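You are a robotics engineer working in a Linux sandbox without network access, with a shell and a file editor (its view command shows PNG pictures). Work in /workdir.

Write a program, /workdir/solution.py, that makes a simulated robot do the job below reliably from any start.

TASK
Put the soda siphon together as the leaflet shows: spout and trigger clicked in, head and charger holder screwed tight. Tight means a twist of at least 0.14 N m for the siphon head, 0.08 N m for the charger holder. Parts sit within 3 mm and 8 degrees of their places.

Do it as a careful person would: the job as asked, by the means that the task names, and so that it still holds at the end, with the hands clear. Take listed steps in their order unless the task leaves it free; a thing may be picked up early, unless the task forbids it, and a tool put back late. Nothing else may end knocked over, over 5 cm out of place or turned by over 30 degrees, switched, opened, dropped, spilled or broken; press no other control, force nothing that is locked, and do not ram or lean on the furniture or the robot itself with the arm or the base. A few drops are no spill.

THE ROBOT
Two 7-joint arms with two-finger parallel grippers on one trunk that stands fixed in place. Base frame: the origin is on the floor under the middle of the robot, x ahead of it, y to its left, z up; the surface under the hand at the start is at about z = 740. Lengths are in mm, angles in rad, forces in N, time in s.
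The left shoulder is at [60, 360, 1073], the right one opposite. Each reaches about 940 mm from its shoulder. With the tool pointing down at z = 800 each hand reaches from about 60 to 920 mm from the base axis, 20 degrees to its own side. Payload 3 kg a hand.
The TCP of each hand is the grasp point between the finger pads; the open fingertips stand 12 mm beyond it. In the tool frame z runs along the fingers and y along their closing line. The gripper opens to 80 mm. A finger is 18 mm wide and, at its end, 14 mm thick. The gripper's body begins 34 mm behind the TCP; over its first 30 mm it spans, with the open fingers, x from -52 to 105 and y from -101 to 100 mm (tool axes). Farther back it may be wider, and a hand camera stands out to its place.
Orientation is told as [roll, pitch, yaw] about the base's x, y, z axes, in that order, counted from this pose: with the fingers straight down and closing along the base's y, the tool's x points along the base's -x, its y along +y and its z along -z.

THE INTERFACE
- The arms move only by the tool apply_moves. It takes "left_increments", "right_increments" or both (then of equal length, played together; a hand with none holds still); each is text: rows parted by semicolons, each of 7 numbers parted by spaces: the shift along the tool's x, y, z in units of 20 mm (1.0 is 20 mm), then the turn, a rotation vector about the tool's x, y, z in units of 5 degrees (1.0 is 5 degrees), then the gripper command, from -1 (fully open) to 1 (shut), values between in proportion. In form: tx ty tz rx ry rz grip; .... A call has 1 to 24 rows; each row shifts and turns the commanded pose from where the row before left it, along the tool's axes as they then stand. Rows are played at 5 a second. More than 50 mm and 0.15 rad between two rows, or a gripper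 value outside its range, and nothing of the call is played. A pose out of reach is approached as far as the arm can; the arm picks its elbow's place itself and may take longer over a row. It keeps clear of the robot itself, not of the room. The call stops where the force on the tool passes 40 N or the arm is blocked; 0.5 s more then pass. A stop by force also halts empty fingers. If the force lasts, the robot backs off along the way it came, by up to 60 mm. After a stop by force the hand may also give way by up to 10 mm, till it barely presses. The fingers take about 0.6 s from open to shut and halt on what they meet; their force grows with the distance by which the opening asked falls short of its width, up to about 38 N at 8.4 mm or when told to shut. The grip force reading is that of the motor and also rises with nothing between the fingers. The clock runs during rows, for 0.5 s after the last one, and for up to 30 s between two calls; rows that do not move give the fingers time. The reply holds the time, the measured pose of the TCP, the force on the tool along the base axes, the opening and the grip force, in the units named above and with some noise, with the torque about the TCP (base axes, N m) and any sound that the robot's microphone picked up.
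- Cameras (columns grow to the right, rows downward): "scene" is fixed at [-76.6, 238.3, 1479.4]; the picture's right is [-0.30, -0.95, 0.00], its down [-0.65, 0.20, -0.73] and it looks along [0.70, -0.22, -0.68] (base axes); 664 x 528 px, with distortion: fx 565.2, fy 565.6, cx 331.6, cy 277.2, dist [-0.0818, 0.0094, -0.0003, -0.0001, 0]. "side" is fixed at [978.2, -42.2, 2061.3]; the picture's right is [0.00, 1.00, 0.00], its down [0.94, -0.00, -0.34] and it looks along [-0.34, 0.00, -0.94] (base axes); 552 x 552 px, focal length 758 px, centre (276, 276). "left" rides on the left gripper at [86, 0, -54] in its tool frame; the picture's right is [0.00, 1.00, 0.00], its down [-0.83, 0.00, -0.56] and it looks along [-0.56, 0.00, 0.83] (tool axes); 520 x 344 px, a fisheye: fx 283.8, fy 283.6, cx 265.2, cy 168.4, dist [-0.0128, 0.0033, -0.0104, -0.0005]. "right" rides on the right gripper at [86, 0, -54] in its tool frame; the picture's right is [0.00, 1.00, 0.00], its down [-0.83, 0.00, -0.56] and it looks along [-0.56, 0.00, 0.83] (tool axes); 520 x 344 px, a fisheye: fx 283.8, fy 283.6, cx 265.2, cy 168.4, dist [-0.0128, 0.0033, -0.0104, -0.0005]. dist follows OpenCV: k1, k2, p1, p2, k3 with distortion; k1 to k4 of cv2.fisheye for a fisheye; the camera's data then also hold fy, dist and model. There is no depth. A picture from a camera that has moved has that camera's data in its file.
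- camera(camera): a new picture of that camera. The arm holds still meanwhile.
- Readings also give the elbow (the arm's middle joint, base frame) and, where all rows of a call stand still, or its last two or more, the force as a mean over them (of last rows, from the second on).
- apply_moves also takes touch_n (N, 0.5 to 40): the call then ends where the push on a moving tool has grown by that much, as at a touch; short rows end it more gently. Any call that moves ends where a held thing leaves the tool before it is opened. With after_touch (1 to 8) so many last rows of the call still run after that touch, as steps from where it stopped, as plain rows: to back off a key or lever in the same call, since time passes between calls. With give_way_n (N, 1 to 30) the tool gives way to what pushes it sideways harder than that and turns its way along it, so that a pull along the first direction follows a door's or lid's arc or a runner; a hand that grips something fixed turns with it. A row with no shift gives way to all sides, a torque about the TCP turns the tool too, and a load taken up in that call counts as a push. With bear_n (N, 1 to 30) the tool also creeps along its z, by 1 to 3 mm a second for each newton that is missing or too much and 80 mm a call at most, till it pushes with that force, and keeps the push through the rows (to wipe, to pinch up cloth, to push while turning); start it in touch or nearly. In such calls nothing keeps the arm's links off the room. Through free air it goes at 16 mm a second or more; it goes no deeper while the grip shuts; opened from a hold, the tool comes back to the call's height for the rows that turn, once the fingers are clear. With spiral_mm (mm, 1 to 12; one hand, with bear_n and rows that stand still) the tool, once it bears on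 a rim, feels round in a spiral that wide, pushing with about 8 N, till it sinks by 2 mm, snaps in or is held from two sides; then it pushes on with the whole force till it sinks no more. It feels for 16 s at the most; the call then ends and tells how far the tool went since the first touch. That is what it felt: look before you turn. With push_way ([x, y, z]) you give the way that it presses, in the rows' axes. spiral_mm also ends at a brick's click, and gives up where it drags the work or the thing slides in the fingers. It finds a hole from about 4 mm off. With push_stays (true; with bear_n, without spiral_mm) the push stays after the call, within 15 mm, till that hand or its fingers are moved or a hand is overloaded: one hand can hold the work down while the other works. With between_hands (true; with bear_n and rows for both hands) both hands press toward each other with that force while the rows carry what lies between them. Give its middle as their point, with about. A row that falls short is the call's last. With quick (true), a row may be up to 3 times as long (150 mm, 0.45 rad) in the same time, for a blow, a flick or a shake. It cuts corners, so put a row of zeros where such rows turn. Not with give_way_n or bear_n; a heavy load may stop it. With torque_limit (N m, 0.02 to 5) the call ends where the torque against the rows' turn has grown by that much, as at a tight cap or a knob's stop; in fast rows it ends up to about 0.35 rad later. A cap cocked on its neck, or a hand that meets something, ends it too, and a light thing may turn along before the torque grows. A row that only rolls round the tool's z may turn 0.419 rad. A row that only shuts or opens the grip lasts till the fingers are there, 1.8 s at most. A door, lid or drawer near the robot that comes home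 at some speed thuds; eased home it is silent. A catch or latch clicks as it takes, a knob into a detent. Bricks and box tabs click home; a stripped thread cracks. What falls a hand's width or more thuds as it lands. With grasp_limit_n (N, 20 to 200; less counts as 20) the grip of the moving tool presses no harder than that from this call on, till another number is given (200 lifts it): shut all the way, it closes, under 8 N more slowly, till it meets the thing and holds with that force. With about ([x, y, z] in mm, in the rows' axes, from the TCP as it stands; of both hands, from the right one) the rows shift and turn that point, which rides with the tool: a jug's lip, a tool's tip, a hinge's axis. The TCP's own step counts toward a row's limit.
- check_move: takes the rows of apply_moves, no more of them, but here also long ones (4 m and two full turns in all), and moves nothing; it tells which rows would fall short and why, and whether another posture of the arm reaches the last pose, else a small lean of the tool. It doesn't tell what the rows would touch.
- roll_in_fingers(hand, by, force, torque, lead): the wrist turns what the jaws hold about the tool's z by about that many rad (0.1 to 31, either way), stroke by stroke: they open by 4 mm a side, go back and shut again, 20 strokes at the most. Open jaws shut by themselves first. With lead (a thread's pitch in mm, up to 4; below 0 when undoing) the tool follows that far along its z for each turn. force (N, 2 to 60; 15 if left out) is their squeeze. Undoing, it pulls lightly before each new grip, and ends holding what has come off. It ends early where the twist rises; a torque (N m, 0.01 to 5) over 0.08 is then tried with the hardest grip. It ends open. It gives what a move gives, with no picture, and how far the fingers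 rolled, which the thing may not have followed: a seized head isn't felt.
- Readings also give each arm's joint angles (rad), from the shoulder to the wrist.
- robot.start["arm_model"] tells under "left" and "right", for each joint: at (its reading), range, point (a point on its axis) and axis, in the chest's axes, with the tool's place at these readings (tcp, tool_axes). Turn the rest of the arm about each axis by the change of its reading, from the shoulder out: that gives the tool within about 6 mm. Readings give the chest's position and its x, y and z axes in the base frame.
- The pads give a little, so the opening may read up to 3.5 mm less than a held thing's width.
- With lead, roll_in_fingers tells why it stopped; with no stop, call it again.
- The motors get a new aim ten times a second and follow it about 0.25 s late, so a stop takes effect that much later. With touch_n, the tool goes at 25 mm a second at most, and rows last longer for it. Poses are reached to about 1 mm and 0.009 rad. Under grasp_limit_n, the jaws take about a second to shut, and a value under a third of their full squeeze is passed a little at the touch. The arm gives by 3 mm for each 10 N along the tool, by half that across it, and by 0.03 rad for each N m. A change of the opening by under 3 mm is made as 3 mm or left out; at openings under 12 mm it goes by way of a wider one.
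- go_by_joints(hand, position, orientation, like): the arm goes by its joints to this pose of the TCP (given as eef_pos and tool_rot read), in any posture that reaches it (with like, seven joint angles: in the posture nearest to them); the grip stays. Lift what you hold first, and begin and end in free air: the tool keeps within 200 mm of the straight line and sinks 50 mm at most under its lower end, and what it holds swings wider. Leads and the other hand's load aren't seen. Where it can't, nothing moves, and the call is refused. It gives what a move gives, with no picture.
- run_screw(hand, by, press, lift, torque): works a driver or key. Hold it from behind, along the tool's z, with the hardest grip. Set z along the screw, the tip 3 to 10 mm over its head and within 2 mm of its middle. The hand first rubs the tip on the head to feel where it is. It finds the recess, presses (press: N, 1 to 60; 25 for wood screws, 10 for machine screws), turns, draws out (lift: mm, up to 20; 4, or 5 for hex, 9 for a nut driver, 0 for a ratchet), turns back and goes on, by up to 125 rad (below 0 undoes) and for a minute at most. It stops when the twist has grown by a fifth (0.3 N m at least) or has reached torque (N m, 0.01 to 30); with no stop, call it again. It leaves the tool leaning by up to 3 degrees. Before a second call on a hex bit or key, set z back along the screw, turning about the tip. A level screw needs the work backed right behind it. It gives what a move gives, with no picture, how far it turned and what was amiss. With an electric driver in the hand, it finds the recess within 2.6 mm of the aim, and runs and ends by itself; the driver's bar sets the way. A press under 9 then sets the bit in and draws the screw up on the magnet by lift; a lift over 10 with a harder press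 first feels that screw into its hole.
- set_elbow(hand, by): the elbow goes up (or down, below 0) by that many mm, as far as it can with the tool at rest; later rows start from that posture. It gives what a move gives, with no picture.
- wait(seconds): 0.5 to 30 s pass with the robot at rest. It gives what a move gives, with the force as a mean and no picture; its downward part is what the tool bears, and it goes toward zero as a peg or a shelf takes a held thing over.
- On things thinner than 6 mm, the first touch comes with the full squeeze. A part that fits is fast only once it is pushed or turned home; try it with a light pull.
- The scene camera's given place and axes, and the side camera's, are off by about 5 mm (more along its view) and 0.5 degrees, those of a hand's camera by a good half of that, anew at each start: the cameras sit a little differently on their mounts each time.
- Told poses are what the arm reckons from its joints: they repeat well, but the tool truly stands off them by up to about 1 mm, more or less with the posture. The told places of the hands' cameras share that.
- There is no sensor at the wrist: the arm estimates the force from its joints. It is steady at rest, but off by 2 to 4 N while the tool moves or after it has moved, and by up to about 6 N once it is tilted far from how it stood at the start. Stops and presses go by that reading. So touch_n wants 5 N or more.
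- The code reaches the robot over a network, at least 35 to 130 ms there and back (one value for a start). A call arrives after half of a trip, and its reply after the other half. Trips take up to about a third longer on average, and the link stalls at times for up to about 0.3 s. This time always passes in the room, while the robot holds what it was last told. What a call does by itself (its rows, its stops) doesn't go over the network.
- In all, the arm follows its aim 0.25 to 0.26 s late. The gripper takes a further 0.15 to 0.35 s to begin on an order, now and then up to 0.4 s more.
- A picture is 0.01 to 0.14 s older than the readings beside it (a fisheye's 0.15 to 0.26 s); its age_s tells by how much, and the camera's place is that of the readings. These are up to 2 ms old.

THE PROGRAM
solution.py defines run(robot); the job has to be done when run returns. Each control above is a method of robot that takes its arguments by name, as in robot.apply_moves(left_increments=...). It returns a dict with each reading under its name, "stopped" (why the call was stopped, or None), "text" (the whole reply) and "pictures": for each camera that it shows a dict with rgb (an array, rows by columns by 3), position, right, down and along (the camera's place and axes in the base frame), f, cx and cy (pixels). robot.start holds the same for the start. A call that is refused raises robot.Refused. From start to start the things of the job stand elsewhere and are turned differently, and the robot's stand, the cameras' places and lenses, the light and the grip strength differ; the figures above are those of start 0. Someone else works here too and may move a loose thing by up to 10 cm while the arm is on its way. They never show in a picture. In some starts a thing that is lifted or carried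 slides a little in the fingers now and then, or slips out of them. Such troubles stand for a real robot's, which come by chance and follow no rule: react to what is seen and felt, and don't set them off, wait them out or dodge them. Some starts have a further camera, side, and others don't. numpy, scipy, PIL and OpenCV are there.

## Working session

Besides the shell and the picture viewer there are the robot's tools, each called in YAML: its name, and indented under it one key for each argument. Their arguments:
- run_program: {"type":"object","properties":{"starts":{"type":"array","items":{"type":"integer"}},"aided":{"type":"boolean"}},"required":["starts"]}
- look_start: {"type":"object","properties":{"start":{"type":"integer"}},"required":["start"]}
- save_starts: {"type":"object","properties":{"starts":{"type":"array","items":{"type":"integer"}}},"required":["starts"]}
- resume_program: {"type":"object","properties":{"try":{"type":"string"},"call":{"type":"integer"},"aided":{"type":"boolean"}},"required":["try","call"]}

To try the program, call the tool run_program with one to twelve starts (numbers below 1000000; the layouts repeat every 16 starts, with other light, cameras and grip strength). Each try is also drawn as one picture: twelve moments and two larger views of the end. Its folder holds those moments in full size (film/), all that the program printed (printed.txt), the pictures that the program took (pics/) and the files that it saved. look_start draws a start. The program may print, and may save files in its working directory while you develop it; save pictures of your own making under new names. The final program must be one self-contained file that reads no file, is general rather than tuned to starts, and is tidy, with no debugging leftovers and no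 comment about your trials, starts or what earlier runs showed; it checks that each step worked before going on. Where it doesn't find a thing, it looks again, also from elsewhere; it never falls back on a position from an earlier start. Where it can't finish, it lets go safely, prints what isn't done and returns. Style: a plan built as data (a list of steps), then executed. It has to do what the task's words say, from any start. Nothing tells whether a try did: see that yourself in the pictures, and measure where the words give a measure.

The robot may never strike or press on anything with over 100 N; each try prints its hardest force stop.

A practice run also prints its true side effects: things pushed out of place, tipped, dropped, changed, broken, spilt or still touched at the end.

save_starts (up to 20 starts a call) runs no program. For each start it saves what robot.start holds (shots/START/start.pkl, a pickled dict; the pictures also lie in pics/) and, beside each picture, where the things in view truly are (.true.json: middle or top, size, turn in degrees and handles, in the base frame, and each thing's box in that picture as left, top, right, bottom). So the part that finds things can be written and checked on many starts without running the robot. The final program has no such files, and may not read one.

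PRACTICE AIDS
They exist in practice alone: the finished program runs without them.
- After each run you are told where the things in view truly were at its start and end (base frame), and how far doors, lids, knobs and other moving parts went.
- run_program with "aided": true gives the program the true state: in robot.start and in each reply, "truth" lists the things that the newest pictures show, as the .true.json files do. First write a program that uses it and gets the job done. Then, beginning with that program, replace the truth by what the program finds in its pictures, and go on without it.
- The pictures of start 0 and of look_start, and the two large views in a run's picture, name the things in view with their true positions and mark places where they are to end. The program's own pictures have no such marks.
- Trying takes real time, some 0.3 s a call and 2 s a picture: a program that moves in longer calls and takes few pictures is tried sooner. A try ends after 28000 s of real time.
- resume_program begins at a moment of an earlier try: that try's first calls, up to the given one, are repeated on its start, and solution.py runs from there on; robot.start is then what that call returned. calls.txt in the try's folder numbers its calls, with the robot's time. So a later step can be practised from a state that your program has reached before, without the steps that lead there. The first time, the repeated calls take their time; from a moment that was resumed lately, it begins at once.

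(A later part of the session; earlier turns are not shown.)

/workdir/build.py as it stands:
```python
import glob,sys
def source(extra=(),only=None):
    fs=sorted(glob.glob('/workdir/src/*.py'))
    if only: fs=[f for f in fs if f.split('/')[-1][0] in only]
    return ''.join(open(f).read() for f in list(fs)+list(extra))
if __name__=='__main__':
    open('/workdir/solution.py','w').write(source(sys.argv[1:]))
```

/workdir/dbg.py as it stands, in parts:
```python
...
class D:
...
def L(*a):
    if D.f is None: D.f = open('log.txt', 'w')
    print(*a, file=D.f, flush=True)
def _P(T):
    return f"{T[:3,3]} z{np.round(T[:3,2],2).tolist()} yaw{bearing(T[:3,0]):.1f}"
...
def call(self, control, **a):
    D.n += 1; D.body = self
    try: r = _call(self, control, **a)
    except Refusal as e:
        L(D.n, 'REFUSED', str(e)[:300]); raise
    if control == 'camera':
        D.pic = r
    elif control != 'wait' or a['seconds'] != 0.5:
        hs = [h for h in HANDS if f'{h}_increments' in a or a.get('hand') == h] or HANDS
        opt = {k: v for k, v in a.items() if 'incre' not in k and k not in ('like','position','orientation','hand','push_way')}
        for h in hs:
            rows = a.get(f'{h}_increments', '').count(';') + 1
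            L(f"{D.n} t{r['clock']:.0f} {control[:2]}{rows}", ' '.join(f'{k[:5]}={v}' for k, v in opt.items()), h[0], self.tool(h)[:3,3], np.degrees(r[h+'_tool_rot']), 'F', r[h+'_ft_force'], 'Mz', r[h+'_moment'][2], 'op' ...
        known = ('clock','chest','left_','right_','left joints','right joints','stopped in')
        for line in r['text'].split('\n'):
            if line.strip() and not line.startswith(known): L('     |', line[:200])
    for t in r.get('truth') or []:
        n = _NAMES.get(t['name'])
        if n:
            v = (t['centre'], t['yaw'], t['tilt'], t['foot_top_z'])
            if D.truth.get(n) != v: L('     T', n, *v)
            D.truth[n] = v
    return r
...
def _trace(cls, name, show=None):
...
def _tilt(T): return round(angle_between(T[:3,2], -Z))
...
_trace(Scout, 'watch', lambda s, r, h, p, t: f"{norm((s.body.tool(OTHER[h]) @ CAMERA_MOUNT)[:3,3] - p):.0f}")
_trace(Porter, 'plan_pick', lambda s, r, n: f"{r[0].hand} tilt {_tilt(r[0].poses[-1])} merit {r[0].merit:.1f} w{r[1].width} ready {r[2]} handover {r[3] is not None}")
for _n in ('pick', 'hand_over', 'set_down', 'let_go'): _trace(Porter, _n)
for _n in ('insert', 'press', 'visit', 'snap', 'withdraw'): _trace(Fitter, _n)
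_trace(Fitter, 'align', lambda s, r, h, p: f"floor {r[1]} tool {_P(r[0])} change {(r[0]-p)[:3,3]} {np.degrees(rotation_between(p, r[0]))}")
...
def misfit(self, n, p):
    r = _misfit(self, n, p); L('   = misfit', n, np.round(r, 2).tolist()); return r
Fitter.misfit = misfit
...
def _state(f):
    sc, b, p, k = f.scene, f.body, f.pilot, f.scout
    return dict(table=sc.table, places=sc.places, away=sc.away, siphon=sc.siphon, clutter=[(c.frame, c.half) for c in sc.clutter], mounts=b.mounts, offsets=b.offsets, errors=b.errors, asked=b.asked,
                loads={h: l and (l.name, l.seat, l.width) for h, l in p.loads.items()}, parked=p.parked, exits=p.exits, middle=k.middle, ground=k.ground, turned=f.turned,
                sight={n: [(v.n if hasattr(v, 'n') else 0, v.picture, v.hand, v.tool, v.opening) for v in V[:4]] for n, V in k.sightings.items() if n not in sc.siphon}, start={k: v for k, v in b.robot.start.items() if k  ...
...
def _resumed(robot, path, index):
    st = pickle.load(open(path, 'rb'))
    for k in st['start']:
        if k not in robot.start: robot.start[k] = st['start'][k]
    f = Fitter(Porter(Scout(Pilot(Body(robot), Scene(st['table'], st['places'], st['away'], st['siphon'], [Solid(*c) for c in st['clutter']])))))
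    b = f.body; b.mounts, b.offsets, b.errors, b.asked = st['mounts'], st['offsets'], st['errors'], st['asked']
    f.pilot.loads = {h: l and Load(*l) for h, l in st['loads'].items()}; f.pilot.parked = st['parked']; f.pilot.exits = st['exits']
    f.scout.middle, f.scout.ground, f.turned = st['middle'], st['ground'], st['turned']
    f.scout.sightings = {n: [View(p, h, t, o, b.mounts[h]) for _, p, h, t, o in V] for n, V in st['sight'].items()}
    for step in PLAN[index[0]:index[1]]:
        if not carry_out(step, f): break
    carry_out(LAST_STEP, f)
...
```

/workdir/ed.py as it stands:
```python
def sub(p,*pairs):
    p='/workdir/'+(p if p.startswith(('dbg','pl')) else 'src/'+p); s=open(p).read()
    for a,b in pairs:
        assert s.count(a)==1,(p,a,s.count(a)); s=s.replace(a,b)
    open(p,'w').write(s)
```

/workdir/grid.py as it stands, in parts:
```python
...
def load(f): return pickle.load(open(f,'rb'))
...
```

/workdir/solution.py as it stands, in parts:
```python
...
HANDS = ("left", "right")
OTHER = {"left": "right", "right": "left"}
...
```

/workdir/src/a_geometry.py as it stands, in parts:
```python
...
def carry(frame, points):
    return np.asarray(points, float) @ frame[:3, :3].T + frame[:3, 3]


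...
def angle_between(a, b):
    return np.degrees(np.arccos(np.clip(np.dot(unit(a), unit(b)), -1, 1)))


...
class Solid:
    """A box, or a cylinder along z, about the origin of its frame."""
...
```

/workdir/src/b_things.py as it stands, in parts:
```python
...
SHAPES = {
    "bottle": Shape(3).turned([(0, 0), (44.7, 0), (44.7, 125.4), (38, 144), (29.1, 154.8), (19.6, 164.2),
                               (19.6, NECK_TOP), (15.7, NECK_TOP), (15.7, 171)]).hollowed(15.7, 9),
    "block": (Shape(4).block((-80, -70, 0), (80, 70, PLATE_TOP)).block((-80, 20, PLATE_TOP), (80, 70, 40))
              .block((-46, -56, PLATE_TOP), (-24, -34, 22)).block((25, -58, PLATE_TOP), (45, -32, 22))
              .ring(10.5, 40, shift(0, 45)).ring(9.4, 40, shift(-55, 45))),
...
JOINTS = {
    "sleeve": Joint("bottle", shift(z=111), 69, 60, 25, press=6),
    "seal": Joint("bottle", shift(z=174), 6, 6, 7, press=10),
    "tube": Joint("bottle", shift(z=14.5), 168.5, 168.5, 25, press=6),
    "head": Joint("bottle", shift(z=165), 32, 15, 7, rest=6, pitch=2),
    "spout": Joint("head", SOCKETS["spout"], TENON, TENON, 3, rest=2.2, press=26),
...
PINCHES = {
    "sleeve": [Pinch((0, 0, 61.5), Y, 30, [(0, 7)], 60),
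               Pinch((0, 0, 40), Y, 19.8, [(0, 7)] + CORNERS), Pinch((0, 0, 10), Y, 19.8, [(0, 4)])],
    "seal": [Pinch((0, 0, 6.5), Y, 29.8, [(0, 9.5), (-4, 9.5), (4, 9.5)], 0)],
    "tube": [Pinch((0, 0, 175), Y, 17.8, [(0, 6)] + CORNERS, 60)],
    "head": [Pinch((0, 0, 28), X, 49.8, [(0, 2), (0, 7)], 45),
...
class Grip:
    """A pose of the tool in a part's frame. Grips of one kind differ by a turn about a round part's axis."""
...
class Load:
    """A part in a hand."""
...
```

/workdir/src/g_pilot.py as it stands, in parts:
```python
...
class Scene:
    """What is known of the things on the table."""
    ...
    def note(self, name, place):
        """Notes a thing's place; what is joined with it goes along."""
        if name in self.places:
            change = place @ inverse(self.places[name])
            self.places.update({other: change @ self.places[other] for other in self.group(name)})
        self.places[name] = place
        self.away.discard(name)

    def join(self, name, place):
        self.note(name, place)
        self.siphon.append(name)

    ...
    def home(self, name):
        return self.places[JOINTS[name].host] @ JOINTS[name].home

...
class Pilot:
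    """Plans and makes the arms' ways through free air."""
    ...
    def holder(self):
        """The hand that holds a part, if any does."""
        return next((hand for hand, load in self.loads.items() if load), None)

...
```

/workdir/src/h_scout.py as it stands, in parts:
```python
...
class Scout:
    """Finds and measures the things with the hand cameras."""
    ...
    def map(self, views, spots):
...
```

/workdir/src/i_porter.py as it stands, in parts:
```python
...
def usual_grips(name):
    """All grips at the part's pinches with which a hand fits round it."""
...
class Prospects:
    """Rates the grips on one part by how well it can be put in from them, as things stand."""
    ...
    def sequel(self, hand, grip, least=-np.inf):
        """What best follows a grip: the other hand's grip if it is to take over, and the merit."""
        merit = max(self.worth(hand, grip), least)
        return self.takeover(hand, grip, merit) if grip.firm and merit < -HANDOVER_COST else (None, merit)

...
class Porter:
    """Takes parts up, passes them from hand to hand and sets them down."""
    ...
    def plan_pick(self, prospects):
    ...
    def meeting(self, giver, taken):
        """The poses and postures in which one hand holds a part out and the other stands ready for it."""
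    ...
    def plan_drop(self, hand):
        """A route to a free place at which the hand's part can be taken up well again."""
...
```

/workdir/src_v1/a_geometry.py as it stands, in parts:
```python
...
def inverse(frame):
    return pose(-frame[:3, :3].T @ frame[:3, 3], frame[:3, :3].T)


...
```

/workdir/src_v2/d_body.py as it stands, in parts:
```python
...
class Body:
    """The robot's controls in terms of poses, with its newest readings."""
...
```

```bash
cd /workdir && cat src/i_porter.py
```

```text
# ---------------------------------------------------------------- grips, and getting a part into the right one

HOVER = 65.0
HANDOVER_COST, DETOUR_COST = 6.0, 22.0


@cache
def usual_grips(name):
    """All grips at the part's pinches with which a hand fits round it."""
    found, kinds = [], itertools.count()
    for pinch in PINCHES[name]:
        balls = np.vstack([HAND_BALLS, finger_balls(pinch.width + 2),
                           finger_balls(pinch.width + CLEARANCE) - [0, 0, 20, 0]])
        sides = (1,) if name in ROUND else (1, -1)
        for (rank, (x, z)), side, tilt in itertools.product(enumerate(pinch.pads), sides, range(-180, 180, 15)):
            axes = axes_zy(X if pinch.line[2] else -Z, side * pinch.line)
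            frame = pose(pinch.point, axes) @ turn(Y, tilt) @ shift(-x, 0, -z)
            if gap_to(SHAPES[name].hull, carry_balls([frame], balls))[0] > 0:
                kind, final = next(kinds), abs(tilt) <= pinch.lean
                found += [Grip(turn(Z, spin) @ frame, pinch.width, kind, 0.5 * rank + final * abs(tilt) / 20, final)
                          for spin in (range(0, 360, 15) if name in ROUND else [0])]
    return found


def squeeze(balls, tool):
    """Where between the fingers some balls would be held and how wide they are there, if they would be held well."""
    (x, y, z), radius = carry(inverse(tool), balls[:, :3]).T, balls[:, 3]
    caught = (np.abs(x) < 9 + radius) & (z < FINGERTIP + radius)
    contacts = []
    for side in (-1, 1):
        reach = np.where(caught, side * y + radius, -np.inf)
        touching = (reach > reach.max() - 0.7) & (np.abs(x) < 7) & (np.abs(z) < 10)
        if not touching.any():
            return None
        contacts.append((x[touching].mean(), side * reach.max(), z[touching].mean()))
    dx, width, dz = np.diff(contacts, axis=0)[0]
    return (np.mean(contacts, 0)[1], width) if np.hypot(dx, dz) < 2 + 0.35 * width else None


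def makeshift_grips(name, place, count=40000):
    """Grips at random spots, good only for moving a part that no usual grip gets at."""
    random, balls = np.random.default_rng(0), carry_balls([place], SHAPES[name].balls)[0]
    tools = np.tile(np.eye(4), (count, 1, 1))
    angles = random.uniform((0, -50, -8), (360, 50, 8), (count, 3))
    tools[:, :3, :3] = TOOL_DOWN @ Rotation.from_euler("ZYX", angles, degrees=True).as_matrix()
    pads = random.uniform((-6, 0, 3), (6, 0, 10), (count, 3))
    tools[:, :3, 3] = random.choice(balls[:, :3], count) - np.einsum("nab,nb->na", tools[:, :3, :3], pads)
    lowest = tools[:, 2, 3] + FINGERTIP * tools[:, 2, 2] - 8 * np.abs(tools[:, 2, 0]) - 20 * np.abs(tools[:, 2, 1])
    found = []
    for tool in tools[lowest > (balls[:, 2] - balls[:, 3]).min()]:
        if len(found) < 3000 and (held := squeeze(balls, tool)) and held[1] < WIDEST - CLEARANCE - 4:
            grip = Grip(inverse(place) @ tool @ shift(y=held[0]), 4 * np.ceil(held[1] / 4), -1, 3.0, firm=False)
            if gap_to(SHAPES[name].hull, carry_balls([grip.pose], rider(grip.span)))[0] > 1:
                found.append(grip)
    return found


@dataclass
class Pick:
    """A way to take a part up, rated together with all that has to follow."""
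    route: Route = None
    grip: Grip = None
    merit: float = -np.inf


class Prospects:
    """Rates the grips on one part by how well it can be put in from them, as things stand."""

    def __init__(self, pilot, name):
        self.pilot, self.scene, self.name = pilot, pilot.scene, name
        self.ways, self.merits = {}, {}

    def floors(self, tools, width):
        """For tools that hold the part at its place: how far above it the fingers or the part itself stop."""
        joint, solids = JOINTS[self.name], self.scene.hulls(self.scene.siphon)
        fingers = carry_balls(tools, np.vstack([finger_balls(width), finger_balls(width + CLEARANCE)]))
        floors = np.full(len(tools), np.nan)
        for height in np.arange(joint.rest, joint.loose + 0.1, 0.5):
            left = np.flatnonzero(np.isnan(floors))
            floors[left[gap_to(solids, fingers[left] + [0, 0, height, 0]) > 0.45]] = height
        return floors

    def way_in(self, hand, grip):
        """The best route on which a hand can put the part in with a grip."""
        name, home = self.name, self.scene.home(self.name)
        homes = np.array([home @ turn(Z, spin) for spin in ([0] if name in SOCKETS else range(0, 360, 15))])
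        floors = self.floors(homes @ grip.pose, grip.width)
        if not (usable := np.isfinite(floors)).any():
            return None
        tools, floors = homes[usable] @ grip.pose, floors[usable]
        # The head's sockets are to lie across the way to the farther shoulder, within both arms' reach.
        farther = max((home[:3, 3] - arm.shoulder for arm in self.pilot.body.arms.values()), key=norm)
        costs = 4 * np.abs(homes[usable, :3, 0] @ unit(farther)) * (name == "head") * (norm(farther) > 650)
        ways = np.stack([raised(tools, JOINTS[name].clear + 22), raised(tools, floors)], 1)
        return best_route(self.pilot.routes(hand, ways, rider(grip.span), self.scene.solids([name]), costs, 0.4,
                                            rider(grip.span, Load(name, grip))))

    def worth(self, hand, grip):
        if (hand, grip.kind) not in self.ways:
            self.ways[hand, grip.kind] = self.way_in(hand, grip) if grip.final else None
        return route.merit if (route := self.ways[hand, grip.kind]) else -np.inf

    def takeover(self, giver, given, least):
        """The best grip with which the other hand can take the part over, if its merit is more than the least."""
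        choice = [grip for grip in usual_grips(self.name) if grip.final]
        balls = rider(choice[0].span)
        solids = hand_solids(given.pose, given.width) + hand_solids(given.pose, given.span)[len(HAND_BODY):]
        gaps = gap_to(solids, carry_balls([grip.pose for grip in choice], np.vstack([balls, balls - [0, 0, 30, 0]])))
        bounds = [(2 * np.log(min(gap, 6) / 6) - grip.cost - HANDOVER_COST, grip)
                  for grip, gap in zip(choice, gaps) if gap > 2]
        taken = None
        for bound, grip in sorted(bounds, key=lambda pair: -pair[0]):
            if bound > least and (merit := bound + self.worth(OTHER[giver], grip)) > least:
                taken, least = grip, merit
        return taken, least

    def sequel(self, hand, grip, least=-np.inf):
        """What best follows a grip: the other hand's grip if it is to take over, and the merit."""
        merit = max(self.worth(hand, grip), least)
        return self.takeover(hand, grip, merit) if grip.firm and merit < -HANDOVER_COST else (None, merit)

    def ways_to(self, hand, place, grips):
        """Routes to the part at a place, each with its grip."""
        grips = [grip for grip in grips if (up := place[2, :3] @ grip.pose[:3, :3])[2] < -0.6 and abs(up[1]) < 0.45]
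        for width in {grip.width for grip in grips}:
            choice = [grip for grip in grips if grip.width == width]
            tools = place @ np.array([grip.pose for grip in choice])
            costs = np.degrees(np.arccos(np.minimum(-tools[:, 2, 2], 1))) / 20 + 8 * np.abs(tools[:, 2, 1])
            for route in self.pilot.routes(hand, np.stack([tools @ shift(z=-HOVER), tools], 1), rider(width + CLEARANCE),
                                           self.scene.solids([self.name]), costs + [grip.cost for grip in choice], 0.5):
                yield route, choice[route.index]

    def best_pick(self, place, grips):
        best = Pick()
        options = [option for hand in HANDS for option in self.ways_to(hand, place, grips)]
        for route, grip in sorted(options, key=lambda option: -option[0].merit):
            if route.merit > best.merit:
                if (route.hand, grip.kind) not in self.merits:
                    self.merits[route.hand, grip.kind] = self.sequel(route.hand, grip, -DETOUR_COST)[1]
                pick = Pick(route, grip, route.merit + self.merits[route.hand, grip.kind])
                best = pick if pick.merit > best.merit else best
        return best


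class Porter:
    """Takes parts up, passes them from hand to hand and sets them down."""

    def __init__(self, scout):
        self.scout, self.pilot, self.body, self.scene = scout, scout.pilot, scout.body, scout.scene

    def plan_pick(self, prospects):
        name, place = prospects.name, self.scene.places[prospects.name]
        pick = prospects.best_pick(place, usual_grips(name))
        if pick.merit < -DETOUR_COST - 3:
            pick = max(pick, prospects.best_pick(place, makeshift_grips(name, place)), key=lambda pick: pick.merit)
        if not pick.route:
            self.scene.doubt(name)
            raise Trouble(f"no hand can get at the {name}")
        return pick

    def shut(self, hand, name, grip):
        """Shuts the fingers; tells whether they have met something of the grip's width."""
        self.body.jaws(hand, 0, grasp_limit_n=GENTLE.get(name, 200))
        return max(2, grip.firm * (grip.width - 4.5)) < self.body.opening(hand) < grip.width + 3

    def reach_to(self, hand, target):
        """Brings open fingers round a part, along their own direction."""
        near = target @ shift(z=-18)
        met = self.pilot.feel(hand, [near], 10, 10)
        if not met:
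            self.pilot.aim(hand, (0, 0, 0), near[:3, 3])
            met = self.pilot.feel(hand, [target], 3, 7)
        if met and norm(self.body.tool(hand)[:3, 3] - target[:3, 3]) > 2.5:
            self.pilot.back_off(hand, 40)
            raise Trouble(f"the {hand} hand met something on its way to a grip")

    def take(self, name, pick):
        hand, grip = pick.route.hand, pick.grip
        self.pilot.park(OTHER[hand])
        self.body.asked[hand] = grip.span
        self.pilot.enter(pick.route)
        target = self.scout.confirm(name, hand) @ grip.pose
        self.reach_to(hand, target)
        if not self.shut(hand, name, grip):
            self.body.jaws(hand, grip.span + 6)
            self.pilot.back_off(hand)
            raise Trouble(f"the {hand} hand missed the {name}")
        self.pilot.loads[hand] = Load(name, grip)
        self.scene.away.add(name)
        self.pilot.move(hand, [raised(target, 45)], 10)

    def let_go(self, hand):
        load, place = self.pilot.loads[hand], self.pilot.held_place(hand)
        self.pilot.loads[hand] = None
        self.scene.lose(load.name, place)
        self.body.jaws(hand, self.body.opening(hand) + CLEARANCE + 2)
        self.pilot.back_off(hand)

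    def meeting(self, giver, taken):
        """The poses and postures in which one hand holds a part out and the other stands ready for it."""
        arms, taker, side = self.body.arms, OTHER[giver], np.sign(self.body.arms[giver].shoulder[1])
        spot = (470, np.clip(self.scout.ground[:, 1].mean(), -120, 200), self.scene.table + 450)
        parts = np.tile(pose(spot), (3000, 1, 1))
        parts[:, :3, :3] = Rotation.random(len(parts), np.random.default_rng(1)).as_matrix()
        gives, takes = parts @ self.pilot.loads[giver].grip.pose, parts @ taken.pose
        keep = ((side * gives[:, 1, 2] < -0.3) & (side * takes[:, 1, 2] > 0.3)
                & (np.maximum(gives[:, 2, 2], takes[:, 2, 2]) < 0.2))
        if not keep.any():
            raise Trouble("the hands cannot meet")
        gives, takes = gives[keep], takes[keep]
        readies = takes @ shift(z=-130)
        (give_joints, ok_a), (ready_joints, ok_b) = arms[giver].solve(gives), arms[taker].solve(readies)
        take_joints, ok_c = arms[taker].solve(takes, ready_joints)
        margins = np.min([arms[giver].margin(give_joints), arms[taker].margin(ready_joints),
                          arms[taker].margin(take_joints)], 0)
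        merit = (np.minimum(margins, 0.5) - 0.3 * np.abs(gives[:, 2, 2] - takes[:, 2, 2])
                 - 0.2 * (np.abs(gives[:, 0, 2]) + np.abs(takes[:, 0, 2]))
                 - self.pilot.dread(giver, gives) - self.pilot.dread(taker, readies))
        for k in sorted(np.flatnonzero(ok_a & ok_b & ok_c & (margins > 0.15)), key=lambda k: -merit[k]):
            giving, taking = arms[giver].balls(give_joints[k])[0], arms[taker].balls(take_joints[k])[0]
            if gap_to(ball_solids(giving), taking) > 20 and gap_to(self.scene.solids(), np.vstack([giving, taking])) > 20:
                return gives[k], give_joints[k], readies[k], ready_joints[k]
        raise Trouble("the hands cannot meet")

    def hand_over(self, giver, taken):
        taker, load = OTHER[giver], self.pilot.loads[giver]
        give, give_joints, ready, ready_joints = self.meeting(giver, taken)
        self.pilot.park(taker)
        self.pilot.swing(giver, give, give_joints)
        self.pilot.swing(taker, ready, ready_joints)
        self.pilot.exits[taker] = ready
        self.body.asked[taker] = taken.span
        self.pilot.move(taker, [ready @ shift(z=130 - HOVER)])
        self.scout.follow_load(giver, self.scout.both_look(giver))
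        target = self.pilot.held_place(giver) @ taken.pose
        if gap_to(self.pilot.hand_solids(giver), carry_balls([target], rider(taken.span))[0]) < 0.5:
            raise Trouble(f"the {load.name} leaves no room for the {taker} hand")
        self.reach_to(taker, target)
        if not self.shut(taker, load.name, taken):
            self.body.jaws(taker, taken.span)
            raise Trouble(f"the {taker} hand missed the {load.name}")
        del self.pilot.exits[taker]
        self.pilot.loads.update({taker: Load(load.name, taken), giver: None})
        self.body.jaws(giver, load.grip.span)
        self.pilot.back_off(giver, 110)
        self.pilot.park(giver)

    def free_spots(self):
        """Places among the things, and so on the table, with room round them; the handiest first."""
        ground = self.scout.ground
        spots = lattice(ground.min(0), ground.max(0), 12)
        sides = ConvexHull(ground).equations
        spots = spots[(spots @ sides[:, :2].T + sides[:, 2]).max(1) < 0]
        spots = np.column_stack([spots, np.full(len(spots), self.scene.table)])
        low, high = (np.min([solid.distance(spots + height * Z) for solid in self.scene.solids()], 0)
                     for height in (5, 110))
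        reach = np.max([norm((spots - arm.shoulder)[:, :2]) for arm in self.body.arms.values()], 0)
        merit = np.minimum(low, 70) + 0.5 * np.minimum(high, 130) - 0.25 * np.maximum(reach - 720, 0)
        chosen = []
        for k in np.argsort(-merit):
            if low[k] > 25 and all(norm(spots[k] - other) > 40 for other in chosen):
                chosen.append(spots[k])
        return chosen

    @staticmethod
    def stance(load, balls):
        """The tool's pose that stands a part on the plane z = 0, in the rest that suits its grip best."""
        stances = []
        for rank, ups in enumerate((USUAL_RESTS[load.name], FALLEN_RESTS[load.name], [Z])):
            for up, spin in itertools.product(ups, range(0, 360, 15) if load.name in ROUND else [0]):
                tool = SHAPES[load.name].resting(up) @ turn(Z, spin) @ load.grip.pose
                lift = 1 - (balls[:, :3] @ tool[2, :3] - balls[:, 3]).min() - tool[2, 3]
                cost = 4 * rank + lift + tool[2, 2] + 100 * max(tool[2, 2] + 0.6, 0)
                stances.append((cost, raised(tool, lift)))
        return min(stances, key=lambda stance: stance[0])[1]

    def plan_drop(self, hand):
        """A route to a free place at which the hand's part can be taken up well again."""
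        load = self.pilot.loads[hand]
        prospects, balls = Prospects(self.pilot, load.name), rider(load.grip.span + 2, load)
        stance, options = self.stance(load, balls), []
        for spot in self.free_spots()[:8]:
            tools = np.array([pose(spot) @ turn(Z, yaw) @ stance for yaw in range(0, 360, 30)])
            for route in self.pilot.routes(hand, np.stack([raised(tools, 30), tools], 1), balls, self.scene.solids(),
                                           least=4)[:6]:
                pick = prospects.best_pick(route.poses[-1] @ load.seat, usual_grips(load.name))
                options.append(replace(route, merit=route.merit + max(pick.merit, -50)))
                if options[-1].merit > -HANDOVER_COST - 4 - 0.25 * len(options):
                    return best_route(options)
        if not options:
            raise Trouble(f"there is no place to set the {load.name} down")
        return best_route(options)

    def set_down(self, hand):
        route = self.plan_drop(hand)
        self.pilot.park(OTHER[hand])
        self.pilot.enter(route)
        self.pilot.feel(hand, [raised(route.poses[-1], -2)], 3, 6)
        self.let_go(hand)

    def fetch(self, name):
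        """Gets a part into a grip in which it can be put in; gives the route on which it is."""
        for _ in range(9):
            prospects, hand = Prospects(self.pilot, name), self.pilot.holder()
            if not hand:
                self.scout.need(name)
                self.take(name, self.plan_pick(prospects))
                continue
            grip = self.pilot.loads[hand].grip
            taken, merit = prospects.sequel(hand, grip)
            if taken:
                self.hand_over(hand, taken)
            elif np.isfinite(merit):
                return prospects.ways[hand, grip.kind]
            else:
                self.set_down(hand)
        raise Trouble(f"the {name} cannot be brought into a good grip")
```

```bash
cd /workdir && cat src/j_fitter.py src/z_plan.py; cat dev.py rs.py pl1.py pl2.py; cat ed.py lg.sh
```

```text
# ---------------------------------------------------------------- putting parts in, and screwing them tight

FEELERS = [np.zeros(3)] * 2 + [0.9 * heading(way) for way in (0, 180, 90, 270)]
SNAP_PUSHES = (8, 12, 16, 22, 28)
RUNNING_PUSH, TIGHTENING_PUSH = 15, 26  # the push keeps the bottle from turning along
STOP_TWIST = 0.25
LAST_DEGREES = 60.0
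MOST_OFF, MOST_ASKEW = 2.5, 7.0


def top_grips(name, place, height):
    """Poses of a tool that points down a part's axis."""
    return np.array([place @ shift(z=height) @ turn(Z, spin) @ pose(axes=axes_zy(-Z, X))
                     for spin in range(0, 360, 20 if name in ROUND else 180)])


@dataclass
class Misfit:
    """How far a part is above its place, how far beside it, and by how many degrees it is askew."""
    above: float
    beside: float
    askew: float

    def within(self, height):
        return self.above < height and self.beside < MOST_OFF and self.askew < MOST_ASKEW

    def __str__(self):
        return f"{self.above:.1f} mm high, {self.beside:.1f} mm aside and {self.askew:.0f} degrees askew"


class Fitter:
    """Joins the parts to the siphon."""

    def __init__(self, porter):
        self.porter, self.scout, self.pilot = porter, porter.scout, porter.pilot
        self.body, self.scene = porter.body, porter.scene
        self.turned = dict.fromkeys(JOINTS, 0.0)

    def survey(self):
        self.scout.survey()

    def home_like(self, name, place):
        """A part's place in the siphon, turned as the part is now unless it is keyed."""
        home = self.scene.home(name)
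        return home if name in SOCKETS else home @ turn(Z, bearing((inverse(home) @ place)[:3, 0]))

    def misfit(self, name, place):
        home = self.home_like(name, place)
        off = carry(inverse(home), place[:3, 3])
        return Misfit(off[2], norm(off[:2]), np.degrees(norm(rotation_between(home, place))))

    def align(self, hand, planned):
        """Measures the held part and the siphon; gives the tool's pose for the part's place, and its floor."""
        views, load = self.scout.both_look(hand), self.pilot.loads[hand]
        self.pilot.check_load(hand)
        self.scout.follow_load(hand, views)
        self.scout.follow_siphon(views)
        tool = self.home_like(load.name, self.pilot.held_place(hand)) @ load.grip.pose
        floor = Prospects(self.pilot, load.name).floors(tool[None], load.grip.width)[0]
        if np.isnan(floor) or norm(rotation_between(tool, planned)) > 0.2 or norm((tool - planned)[:2, 3]) > 15:
            raise Trouble(f"the {load.name} or the siphon has shifted")
        return tool, floor

    def push(self, hand, force, rows=4):
        down = self.body.tool(hand)[:3, :3].T @ -Z
        return self.pilot.arrive(hand, self.body.rest(hand, rows, bear_n=force, push_way=down.tolist()))

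    def sink(self, hand, target, step):
        """Lowers a held part, with a light push where it catches; tells whether it got down."""
        for _ in range(2):
            met = self.pilot.feel(hand, [target], step, 5)
            if met and (self.body.tool(hand) - target)[2, 3] > 1.5:
                self.push(hand, 6, 3)
                self.pilot.ease(hand)
            if (self.body.tool(hand) - target)[2, 3] < 1.5:
                return True
        return False

    def lower(self, hand, tool, floor):
        """Takes a held part past the rim in its way, down toward its floor; tells whether it got well in."""
        load = self.pilot.loads[hand]
        rim, tip = JOINTS[load.name].rim, carry(load.seat, SHAPES[load.name].points[:, 2].min() * Z)
        ready = raised(tool, max(rim, floor) + 2.5)
        self.pilot.move(hand, [ready], 3)
        self.pilot.aim(hand, tip, carry(ready, tip))
        if self.sink(hand, raised(tool, max(rim - 5, floor)), 1.5) and rim - 5 > floor:
            self.sink(hand, raised(tool, floor), 4)
        return (self.body.tool(hand) - tool)[2, 3] < np.clip(rim - 3, floor + 1.5, floor + 5)

    def clicked(self):
        return any("snap" in sound for sound in self.body.sounds)

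    def snap(self, hand):
        for force in SNAP_PUSHES:
            if self.clicked() or self.push(hand, force):
                break
        self.pilot.ease(hand)

    def insert(self, name):
        """Fetches a part, lowers it into its place and lets go; tells with which hand."""
        route = self.porter.fetch(name)
        hand, joint = route.hand, JOINTS[name]
        self.pilot.park(OTHER[hand])
        self.pilot.enter(route)
        self.scout.watch(hand, carry(self.scene.home(name), (joint.clear + 0.15 * SHAPES[name].size[2]) * Z), route.poses[1:])
        tool, floor = self.align(hand, route.poses[-1])
        self.pilot.move(hand, [raised(tool, joint.clear + 14), raised(tool, joint.clear + 7)], 6)
        if joint.rim < joint.clear and not self.sink(hand, raised(tool, joint.rim + 7), 4):
            raise Trouble(f"the {name} catches on its way down")
        self.body.sounds.clear()
        for feeler in FEELERS:
            tool, floor = self.align(hand, tool)
            if self.lower(hand, pose(feeler) @ tool, floor):
                if name in SOCKETS:
                    self.snap(hand)
                self.porter.let_go(hand)
                return hand
            self.pilot.move(hand, [raised(tool, joint.rim + 7)], 4)
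        raise Trouble(f"the {name} does not go in")

    def hover(self, tools, balls, solids):
        """Brings a hand over the best of some poses on the siphon."""
        ways = np.stack([raised(tools, 45), tools], 1)
        route = best_route(route for hand in HANDS for route in self.pilot.routes(hand, ways, balls, solids))
        if not route:
            raise Trouble("no hand can get over the siphon")
        self.pilot.park(OTHER[route.hand])
        self.pilot.enter(route)
        return route

    def visit(self, name):
        """Posts one hand's shut fingers over a part in the siphon, and the other hand beside it."""
        place = self.home_like(name, self.scene.places[name])
        top = TENON + 5 if name in SOCKETS else SHAPES[name].size[2]
        route = self.hover(top_grips(name, place, top + FINGERTIP + 14), rider(0), self.scene.solids([name]))
        self.body.jaws(route.hand, 0)
        self.scout.watch(route.hand, carry(place, top * Z), [route.poses[1], raised(route.poses[2], -14)])
        return route

    def press(self, name):
        """Pushes a part home with the fingertips; tells with which hand."""
        route = self.visit(name)
        self.pilot.feel(route.hand, [route.poses[2], raised(route.poses[2], -16)], 3, 5)
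        self.push(route.hand, JOINTS[name].press, 6)
        self.pilot.move(route.hand, [route.poses[1]], 10)
        return route.hand

    def inspect(self, name, hand, height):
        """Measures a part that should sit in the siphon, at some height over its place."""
        views = self.scout.both_look(hand)
        self.scout.follow_siphon(views)
        place = raised(self.home_like(name, self.scene.places[name]), height)
        found = self.scout.measure(name, place, views)
        if found.score < FOUND:
            self.scene.lose(name, raised(place, self.scene.table - place[2, 3]))
            raise Trouble(f"the {name} is not to be seen in its place")
        self.scene.lose(name, found.place)
        self.scout.sightings[name] = []
        return self.misfit(name, found.place)

    def lies_at_home(self, name):
        return name in self.scene.places and norm((self.scene.places[name] - self.scene.home(name))[:3, 3]) < 30

    def put_in(self, name):
        self.scout.need("bottle")
        joint, unsure = JOINTS[name], not self.scene.knows(name) and not self.pilot.holder()
        if unsure and not self.lies_at_home(name):
            self.scout.need(name)
        hand = self.visit(name).hand if unsure and self.lies_at_home(name) else self.insert(name)
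        height = joint.rest if joint.pitch else 0
        for presses in range(3):
            misfit = self.inspect(name, hand, height)
            fast = name not in SOCKETS or self.clicked() or presses == 2
            if misfit.within(height + MOST_OFF) and fast:
                self.scene.join(name, raised(self.home_like(name, self.scene.places[name]), height))
                return
            if not joint.press or misfit.beside > 6 or presses == 2:
                break
            hand = self.press(name)
        if name not in SOCKETS or not self.clicked():
            self.scene.away.discard(name)
        raise Trouble(f"the {name} sits {misfit}")

    def twist(self, hand, name, degrees, step, push):
        """Turns a gripped part on; tells whether the twist grew."""
        before = self.body.tool(hand)
        stopped = self.body.roll(hand, degrees, step, bear_n=push, torque_limit=STOP_TWIST)
        turned = np.degrees(rotation_between(before, self.body.tool(hand))[2])
        self.turned[name] += turned
        self.scene.places[name] = self.scene.places[name] @ turn(Z, -turned) @ shift(z=-JOINTS[name].pitch * turned / 360)
        if stopped and "torque" not in stopped:
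            raise Trouble(f"the {hand} hand was stopped: {stopped}")
        return bool(stopped)

    def stroke(self, hand, name):
        """Turns a gripped part as far as the wrist goes; tells whether it has come tight."""
        joint, stops = JOINTS[name], 0
        while (room := self.body.arms[hand].roll_room(self.body.joints(hand))[1] - 20) > 10:
            to_go = 360 * joint.rest / joint.pitch - self.turned[name]
            if stops:
                stiff = self.twist(hand, name, 20, 2, TIGHTENING_PUSH)
            elif to_go > LAST_DEGREES + 10:
                stiff = self.twist(hand, name, min(room, to_go - LAST_DEGREES, 165), 22.5, RUNNING_PUSH)
            else:
                stiff = self.twist(hand, name, min(room, 90), 4, TIGHTENING_PUSH)
            stops = stops + 1 if stiff else 0
            if stops >= (2 if to_go < 20 else 4):
                return True
        return False

    def screw(self, name):
        self.scout.need("bottle")
        joint, pinch = JOINTS[name], PINCHES[name][0]
        grip, height = Grip(np.eye(4), pinch.width), pinch.point[2] + 2
        swept = carry_balls([turn(Z, spin) for spin in range(0, 360, 30)], HAND_BALLS).reshape(-1, 4)
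        hand = self.hover(top_grips(name, self.scene.places[name], height),
                          np.vstack([swept, finger_balls(grip.span + 3)]), self.scene.solids([name])).hand
        self.body.jaws(hand, grip.span + 3)
        tight = False
        while not tight:
            if self.turned[name] > 360 * (joint.rest / joint.pitch + 1):
                raise Trouble(f"the {name} does not come tight")
            self.scout.follow_siphon([self.body.look(hand)])
            room = self.body.arms[hand].roll_room(self.body.joints(hand))[0]
            tools = top_grips(name, self.scene.places[name], height)
            backs = [bearing((inverse(tool) @ self.body.tool(hand))[:3, 0]) % 360 for tool in tools]
            self.body.roll(hand, -max(back - 360 * (back > room) for back in backs))
            self.porter.reach_to(hand, min(tools, key=lambda tool: norm(rotation_between(tool, self.body.tool(hand)))))
            try:
                if not self.porter.shut(hand, name, grip):
                    raise Trouble(f"the {hand} hand missed the {name}")
                tight = self.stroke(hand, name)
            finally:
                self.pilot.ease(hand)
                self.body.jaws(hand, grip.span + 3)
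                self.pilot.back_off(hand, 45)
        self.scout.watch(hand, self.scene.places[name][:3, 3] + 15 * Z, [self.body.tool(hand)])
        views = self.scout.both_look(hand)
        self.scout.follow_siphon(views)
        misfit = self.misfit(name, self.scout.measure(name, self.scene.places[name], views).place)
        if not misfit.within(MOST_OFF):
            raise Trouble(f"the {name} is stiff but sits {misfit}")

    def start_afresh(self):
        self.pilot.mishaps.clear()
        self.body.sounds.clear()

    def withdraw(self):
        """Takes both hands up into free air, a watching one first."""
        for hand in sorted(HANDS, key=lambda hand: hand not in self.pilot.exits):
            self.pilot.rise(hand)

    def recover(self, new_grip):
        """Gets the hands out of where something went wrong, and makes them shun those poses."""
        self.pilot.mishaps += [(hand, self.body.tool(hand)) for hand in HANDS]
        self.withdraw()
        if new_grip and (hand := self.pilot.holder()):
            self.porter.set_down(hand)

    def clear_away(self):
        self.withdraw()
        if hand := self.pilot.holder():
            self.porter.set_down(hand)
        for hand in HANDS:
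            self.pilot.park(hand)


# ---------------------------------------------------------------- the plan

ATTEMPTS = 12


@dataclass(frozen=True)
class Step:
    text: str
    action: object
    parts: tuple = ()


PLAN = [
    Step("find the parts", Fitter.survey),
    Step("put the sleeve into the bottle's neck", Fitter.put_in, ("sleeve",)),
    Step("put the seal into the neck", Fitter.put_in, ("seal",)),
    Step("put the dip tube through the seal", Fitter.put_in, ("tube",)),
    Step("set the head on the neck", Fitter.put_in, ("head",)),
    Step("screw the head tight", Fitter.screw, ("head",)),
    Step("click the spout in", Fitter.put_in, ("spout",)),
    Step("click the trigger in", Fitter.put_in, ("trigger",)),
    Step("stand the charger in the head", Fitter.put_in, ("charger",)),
    Step("set the holder over the charger", Fitter.put_in, ("holder",)),
    Step("screw the holder tight", Fitter.screw, ("holder",)),
]
LAST_STEP = Step("take the hands clear", Fitter.clear_away)


def carry_out(step, fitter):
    """Tries a step until it has worked, now and then from a new grip; tells whether it has."""
    fitter.start_afresh()
    for attempt in range(ATTEMPTS):
        try:
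            if attempt:
                fitter.recover(new_grip=attempt % 3 == 0)
            step.action(fitter, *step.parts)
            return True
        except Trouble as trouble:
            print(f"Trying to {step.text}: {trouble}")
    return False


def run(robot):
    fitter = Fitter(Porter(Scout(Pilot(Body(robot), Scene()))))
    undone = list(itertools.dropwhile(lambda step: carry_out(step, fitter), PLAN))
    if not carry_out(LAST_STEP, fitter):
        undone.append(LAST_STEP)
    print("Not done: " + "; ".join(step.text for step in undone) if undone else "The siphon is put together.")
import build,pickle,time,sys,glob,json
exec(build.source(only=getattr(sys,'ONLY',None)))
np.set_printoptions(precision=2,suppress=True,linewidth=200)
def mkviews(D):
    off={h:np.mean([d['pic']['position']-(pose(d['tool'][:3,3],axes_zy(d['pic']['along'],d['pic']['down'])@CAMERA_MOUNT[:3,:3].T)@CAMERA_MOUNT)[:3,3] for d in D if d['hand']==h],0) for h in HANDS}
    V=[]
    for d in D:
        p=d['pic']; T=pose(p['position']-off[d['hand']],axes_zy(p['along'],p['down']))@inverse(CAMERA_MOUNT)
        v=View(p,d['hand'],T,d.get('opening',80)); v.tag=d['tag']; v.truth=d.get('truth'); V.append(v)
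    return V
def apply_cal(V,mounts,offs):
    for v in V:
        v.tool=pose(offs[v.hand])@v.tool; v.frame=v.tool@mounts[v.hand]; v.__dict__.pop('free',None)
def draw(view,shape,place,half=60,scale=4,blockers=(),centre=None,text=''):
    pts,px,n,w=view.outline(shape,place,blockers)
    c=view.project(carry(place,shape.middle) if centre is None else centre); x0,y0=np.round(c).astype(int)-half
    im=cv2.warpAffine(view.rgb[:,:,::-1],np.array([[scale,0,-(x0-0.5)*scale-0.5],[0,scale,-(y0-0.5)*scale-0.5]],float),(int(2*half*scale),int(2*half*scale)),flags=cv2.INTER_CUBIC)
    for p in px:
        q=(p-[x0-0.5,y0-0.5])*scale-0.5; cv2.circle(im,(int(round(q[0])),int(round(q[1]))),1,(0,255,0),-1)
    cv2.putText(im,text,(3,13),0,0.45,(0,255,255),1)
    return im
def sheet(ims,out,cols):
    ims=list(ims)
    while len(ims)%cols: ims.append(ims[0]*0)
    cv2.imwrite(out,np.vstack([np.hstack(ims[i:i+cols]) for i in range(0,len(ims),cols)]))
def loadv(f):
    V=[]
    for d in pickle.load(open(f,'rb')):
        v=View(d['pic'],d['hand'],d['tool'],d['opening']); v.frame=d['frame']; v.tag=d['tag']; v.n=d['n']; v.truth=d.get('truth'); v.fits=d.get('fits',[]); V.append(v)
    return V
def drawfits(v,fits,half=100,scale=2.5,centre=None,text=''):
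    c=v.project(np.array(centre,float)) if centre is not None else np.array([260,172]); x0,y0=np.round(c).astype(int)-half
    im=cv2.warpAffine(v.rgb[:,:,::-1],np.array([[scale,0,-(x0-0.5)*scale-0.5],[0,scale,-(y0-0.5)*scale-0.5]],float),(int(2*half*scale),int(2*half*scale)),flags=cv2.INTER_CUBIC)
    for k,(n,P) in enumerate(fits):
        for p in v.outline(SHAPES[n],P)[1]:
            q=(p-[x0-0.5,y0-0.5])*scale-0.5; cv2.circle(im,(int(round(q[0])),int(round(q[1]))),1,[(0,255,0),(255,0,255),(0,255,255),(255,255,0)][k%4],-1)
    cv2.putText(im,text,(3,13),0,0.45,(0,255,255),1)
    return im
NAMES={'siphon bottle':'bottle','white filler sleeve':'sleeve','orange seal':'seal','dip tube':'tube','soda charger':'charger','siphon head':'head','steel spout':'spout','red trigger':'trigger','charger holder':'holder','drying block':'block'}
def survey_file(s): return glob.glob(f'/workdir/runs/01[67]_start{s}/data.pkl')[0]
def survey(s):
    import os
    V=loadv(survey_file(s)); f=f'/workdir/v/cal{s}.pkl'
    if not os.path.exists(f): pickle.dump(calibrate(V),open(f,'wb'))
    m,o,spots=pickle.load(open(f,'rb')); apply_cal(V,m,o); T={}
    for v in V:
        for t in v.truth or []: T[NAMES.get(t['name'],t['name']+str(round(t['yaw'],-1)))]=t
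    return V,T,spots
import sys; sys.ONLY='abcdefghij'
from dev import *
def restore(path):
    st=pickle.load(open(path,'rb'))
    class R: start=st['start']
    f=Fitter(Porter(Scout(Pilot(Body(R),Scene(st['table'],st['places'],st['away'],st['siphon'],[Solid(*c) for c in st['clutter']])))))
    b=f.body; b.mounts,b.offsets=st['mounts'],st['offsets']; f.scout.middle,f.scout.ground=st['middle'],st['ground']
    f.scout.sightings={n:[View(p,h,t,o,b.mounts[h]) for _,p,h,t,o in V] for n,V in st['sight'].items()}
    return f
def tilt(T): return round(angle_between(T[:3,2],-Z))
import sys; sys.ONLY='abcdefghi'
from dev import *
def offline(s):
    st=pickle.load(open(f'shots/{s%16}/start.pkl','rb'))
    class R: start=st
    b=Body(R); z,P,C=pickle.load(open(f'v/scene{s}.pkl','rb')); sc=Scene(z,P,clutter=[Solid(f,h) for f,h in C]); k=Scout(Pilot(b,sc))
    k.ground=np.vstack([carry(p,SHAPES[n].middle)[:2] for n,p in P.items()]); return Porter(k)
def tilt(T): return round(angle_between(T[:3,2],-Z))
if __name__=='__main__':
  if len(sys.argv)==1:
    for n in PINCHES: G=grips(n); print(n,len(G),len({g.kind for g in G}),len({g.kind for g in G if g.final}))
  for s in map(int,sys.argv[1:]):
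    po=offline(s); sc=po.scene; out=[]; t=time.time()
    for n in JOINTS:
        try:
            r,g,ready,taken=po.plan_pick(n); h=r.hand; o=f'{n[:3]} {h[0]}{tilt(r.poses[-1])} {r.merit:.0f}'
            sc.away.add(n); po.pilot.loads[h]=Load(n,inverse(g.pose),g.width)
            if taken: po.meeting(h,taken); o+=' H'
            po.pilot.loads[h]=None
            if taken: h=OTHER[h]; g=taken
            if ready:
                w=po.way_in(h,n,inverse(g.pose),g.width); o+=f' >{tilt(w.poses[-1])} {w.merit:.0f}'; P=w.poses[-1]@inverse(g.pose); P[2,3]=sc.home(n)[2,3]
            else: o+=f' MOVE w{g.width}'; P=sc.home(n)
        except Trouble as e: o=f'{n}: {e}'.upper(); P=sc.home(n)
        po.pilot.loads=dict.fromkeys(HANDS); sc.note(n,P); sc.siphon.append(n); out.append(o)
    print(s,round(time.time()-t),' | '.join(out),flush=True)
from pl1 import *
CASES=[(18,'spout'),(19,'trigger'),(21,'seal'),(22,'spout'),(23,'seal'),(23,'spout'),(23,'trigger'),(26,'trigger'),(28,'seal'),(28,'trigger'),(29,'sleeve'),(29,'seal'),(29,'spout'),(29,'holder'),(30,'seal')]
def stage(s,n):
    po=offline(s); sc=po.scene
    for m in JOINTS:
        if m==n: break
        sc.note(m,sc.home(m)); sc.siphon.append(m)
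    return po
def picture(s,n):
    po=stage(s,n); sc=po.scene; c=carry(sc.places[n],SHAPES[n].middle); im=np.full((320,320,3),255,np.uint8)
    g=lattice((-159.5,-159.5),(159.5,159.5),1).reshape(320,320,2)
    for z,col in ((745,200),(765,160),(790,110),(850,60),(950,0)):
        p=np.dstack([c[0]-g[...,0],c[1]-g[...,1],np.full((320,320),z)])
        for k,S in enumerate((sc.clutter[:1],sc.hulls(set(sc.places)-{n}))):
            im[np.min([q.distance(p) for q in S],0)<0]=(255,col,col) if k==0 else (col,col,col)
    p[...,2]=c[2]; im[np.min([q.distance(p) for q in sc.hulls([n])],0)<0]=(0,0,255)
    for a in po.body.arms.values():
        d=unit((a.shoulder-c)[:2])*40; cv2.line(im,(160,160),(int(160-d[1]),int(160-d[0])),(0,160,0),1)
    cv2.putText(im,f"{s} {n} "+' '.join(f"{norm((a.shoulder-c)[:2]):.0f}" for a in po.body.arms.values()),(3,15),0,0.5,(0,0,200),1); cv2.rectangle(im,(0,0),(319,319),(0,0,0),1); return im
if __name__=='__main__':
  if sys.argv[1]=='p': sheet([picture(s,n) for s,n in CASES],sys.argv[2],4); sys.exit()
  for s,n in CASES[int(sys.argv[1])::2]:
    po=stage(s,n); sc=po.scene; c=carry(sc.places[n],SHAPES[n].middle); out=[]
    cnt=lambda:[len(po.ways_to(h,n)) for h in HANDS]
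    for m in list(sc.places):
        if m!=n and m not in sc.siphon[1:] and norm((carry(sc.places[m],SHAPES[m].middle)-c)[:2])<220:
            G=sc.group(m); sc.away|=set(G); k=cnt(); sc.away-=set(G)
            if sum(k): out.append((m,k))
    C=sc.clutter; sc.clutter=[]; out.append(('leaflet',cnt())); sc.clutter=C
    print(s,n,cnt(),out,flush=True)
def sub(p,*pairs):
    p='/workdir/'+(p if p.startswith(('dbg','pl')) else 'src/'+p); s=open(p).read()
    for a,b in pairs:
        assert s.count(a)==1,(p,a,s.count(a)); s=s.replace(a,b)
    open(p,'w').write(s)
#!/bin/bash
# lg.sh run from to  : log lines between calls
awk -v a=$2 -v b=$3 '{ if ($1 ~ /^[0-9]+$/) n=$1; if (n>=a && n<=b) print }' runs/$1/log.txt | sed -e 's/  */ /g' -e 's/\[ /[/g' -e 's/ \]/]/g' -e 's/stopped in row//' -e 's/the force on the tool changed.*/touch/' -e 's/the torque grew.*/torque/' | cut -c1-${4:-190}
```

```bash
cd /workdir && cat > /tmp/e.py <<'EOF'
from ed import sub
sub('dbg.py',
("        L(D.n, 'REFUSED', str(e)[:300]); raise", "        D.n -= 1; L(D.n, 'REFUSED', str(e)[:400], {k: np.round(v, 2).tolist() for k, v in a.items() if k in ('like', 'position', 'orientation')}); raise"),
("""lambda s, r, n: f"{r[0].hand} tilt {_tilt(r[0].poses[-1])} merit {r[0].merit:.1f} w{r[1].width} ready {r[2]} handover {r[3] is not None}")""",
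 """lambda s, r, p: f"{p.name} {r.route.hand} tilt {_tilt(r.route.poses[-1])} merit {r.route.merit:.1f} {r.merit:.1f} w{r.grip.width} final {r.grip.final} firm {r.grip.firm}")
_trace(Porter, 'plan_drop', lambda s, r, h: f"{_P(r.poses[-1])} merit {r.merit:.1f}")"""),
("for _n in ('pick', 'hand_over'", "for _n in ('take', 'hand_over'"),
("for _n in ('insert', 'press', 'visit', 'snap', 'withdraw')", "for _n in ('insert', 'press', 'visit', 'snap', 'withdraw', 'recover')"),
("L('   = misfit', n, np.round(r, 2).tolist())", "L('   = misfit', n, r)"),
("(l.name, l.seat, l.width)", "(l.name, vars(l.grip))"),
("{h: l and Load(*l) for h, l in st['loads'].items()}", "{h: l and Load(l[0], Grip(**l[1])) for h, l in st['loads'].items()}"),
)
EOF
python3 -c "exec(open('/tmp/e.py').read())"
cat > pl1.py <<'EOF'
import sys; sys.ONLY='abcdefghi'
from dev import *
def offline(s):
    st=pickle.load(open(f'shots/{s%16}/start.pkl','rb'))
    class R: start=st
    b=Body(R); z,P,C=pickle.load(open(f'v/scene{s}.pkl','rb')); sc=Scene(z,P,clutter=[Solid(f,h) for f,h in C]); k=Scout(Pilot(b,sc))
    k.ground=np.vstack([carry(p,SHAPES[n].middle)[:2] for n,p in P.items()]); return Porter(k)
def tilt(T): return round(angle_between(T[:3,2],-Z))
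def simulate(po,n):
    sc=po.scene; o=n[:3]; P=sc.home(n); pi=po.pilot
    try:
        for k in range(9):
            t=time.process_time(); pr=Prospects(pi,n); h=pi.holder()
            if not h:
                p=po.plan_pick(pr); h=p.route.hand; o+=f' {h[0]}{tilt(p.route.poses[-1])}{"" if p.grip.firm else "~"} w{p.grip.width:.0f} {p.route.merit:.0f}'
                sc.away.add(n); pi.loads[h]=Load(n,p.grip)
            else:
                g=pi.loads[h].grip; taken,m=pr.sequel(h,g)
                if taken: po.meeting(h,taken); pi.loads={h:None,OTHER[h]:Load(n,taken)}; o+=' H'
                elif np.isfinite(m):
                    w=pr.ways[h,g.kind]; o+=f' >{tilt(w.poses[-1])} {w.merit:.0f}'; P=w.poses[-1]@inverse(g.pose); P[2,3]=sc.home(n)[2,3]; break
                else:
                    r=po.plan_drop(h); sc.note(n,r.poses[-1]@pi.loads[h].seat); pi.loads[h]=None; o+=f' DROP{r.merit:.0f}'
            if time.process_time()-t>8: o+=f' [{time.process_time()-t:.0f}s]'
        else: o+=' ENDLESS'
    except Trouble as e: o+=f' {e}'.upper()
    pi.loads=dict.fromkeys(HANDS); sc.join(n,P); return o
if __name__=='__main__':
  if len(sys.argv)==1:
    for n in PINCHES: G=usual_grips(n); print(n,len(G),len({g.kind for g in G}),len({g.kind for g in G if g.final}))
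  for s in map(int,sys.argv[1:]):
    po=offline(s); t=time.time(); out=[simulate(po,n) for n in JOINTS]
    print(s,round(time.time()-t),' | '.join(out),flush=True)
EOF
export OMP_NUM_THREADS=1; python3 pl1.py; (python3 pl1.py 16 17 18 19 20 21 22 23 > v/pl_a.txt 2>&1 &  python3 pl1.py 24 25 26 27 28 29 30 31 > v/pl_b.txt 2>&1; wait); cat v/pl_a.txt v/pl_b.txt
```

```text
sleeve 2544 106 9
seal 1728 72 3
tube 1224 51 27
head 180 180 28
spout 424 424 28
trigger 388 388 28
charger 2016 84 36
holder 1368 57 18
Still running in the background as job /tmp/bash_jobs.1000/0ccc5759db17 (pid 5546).
```

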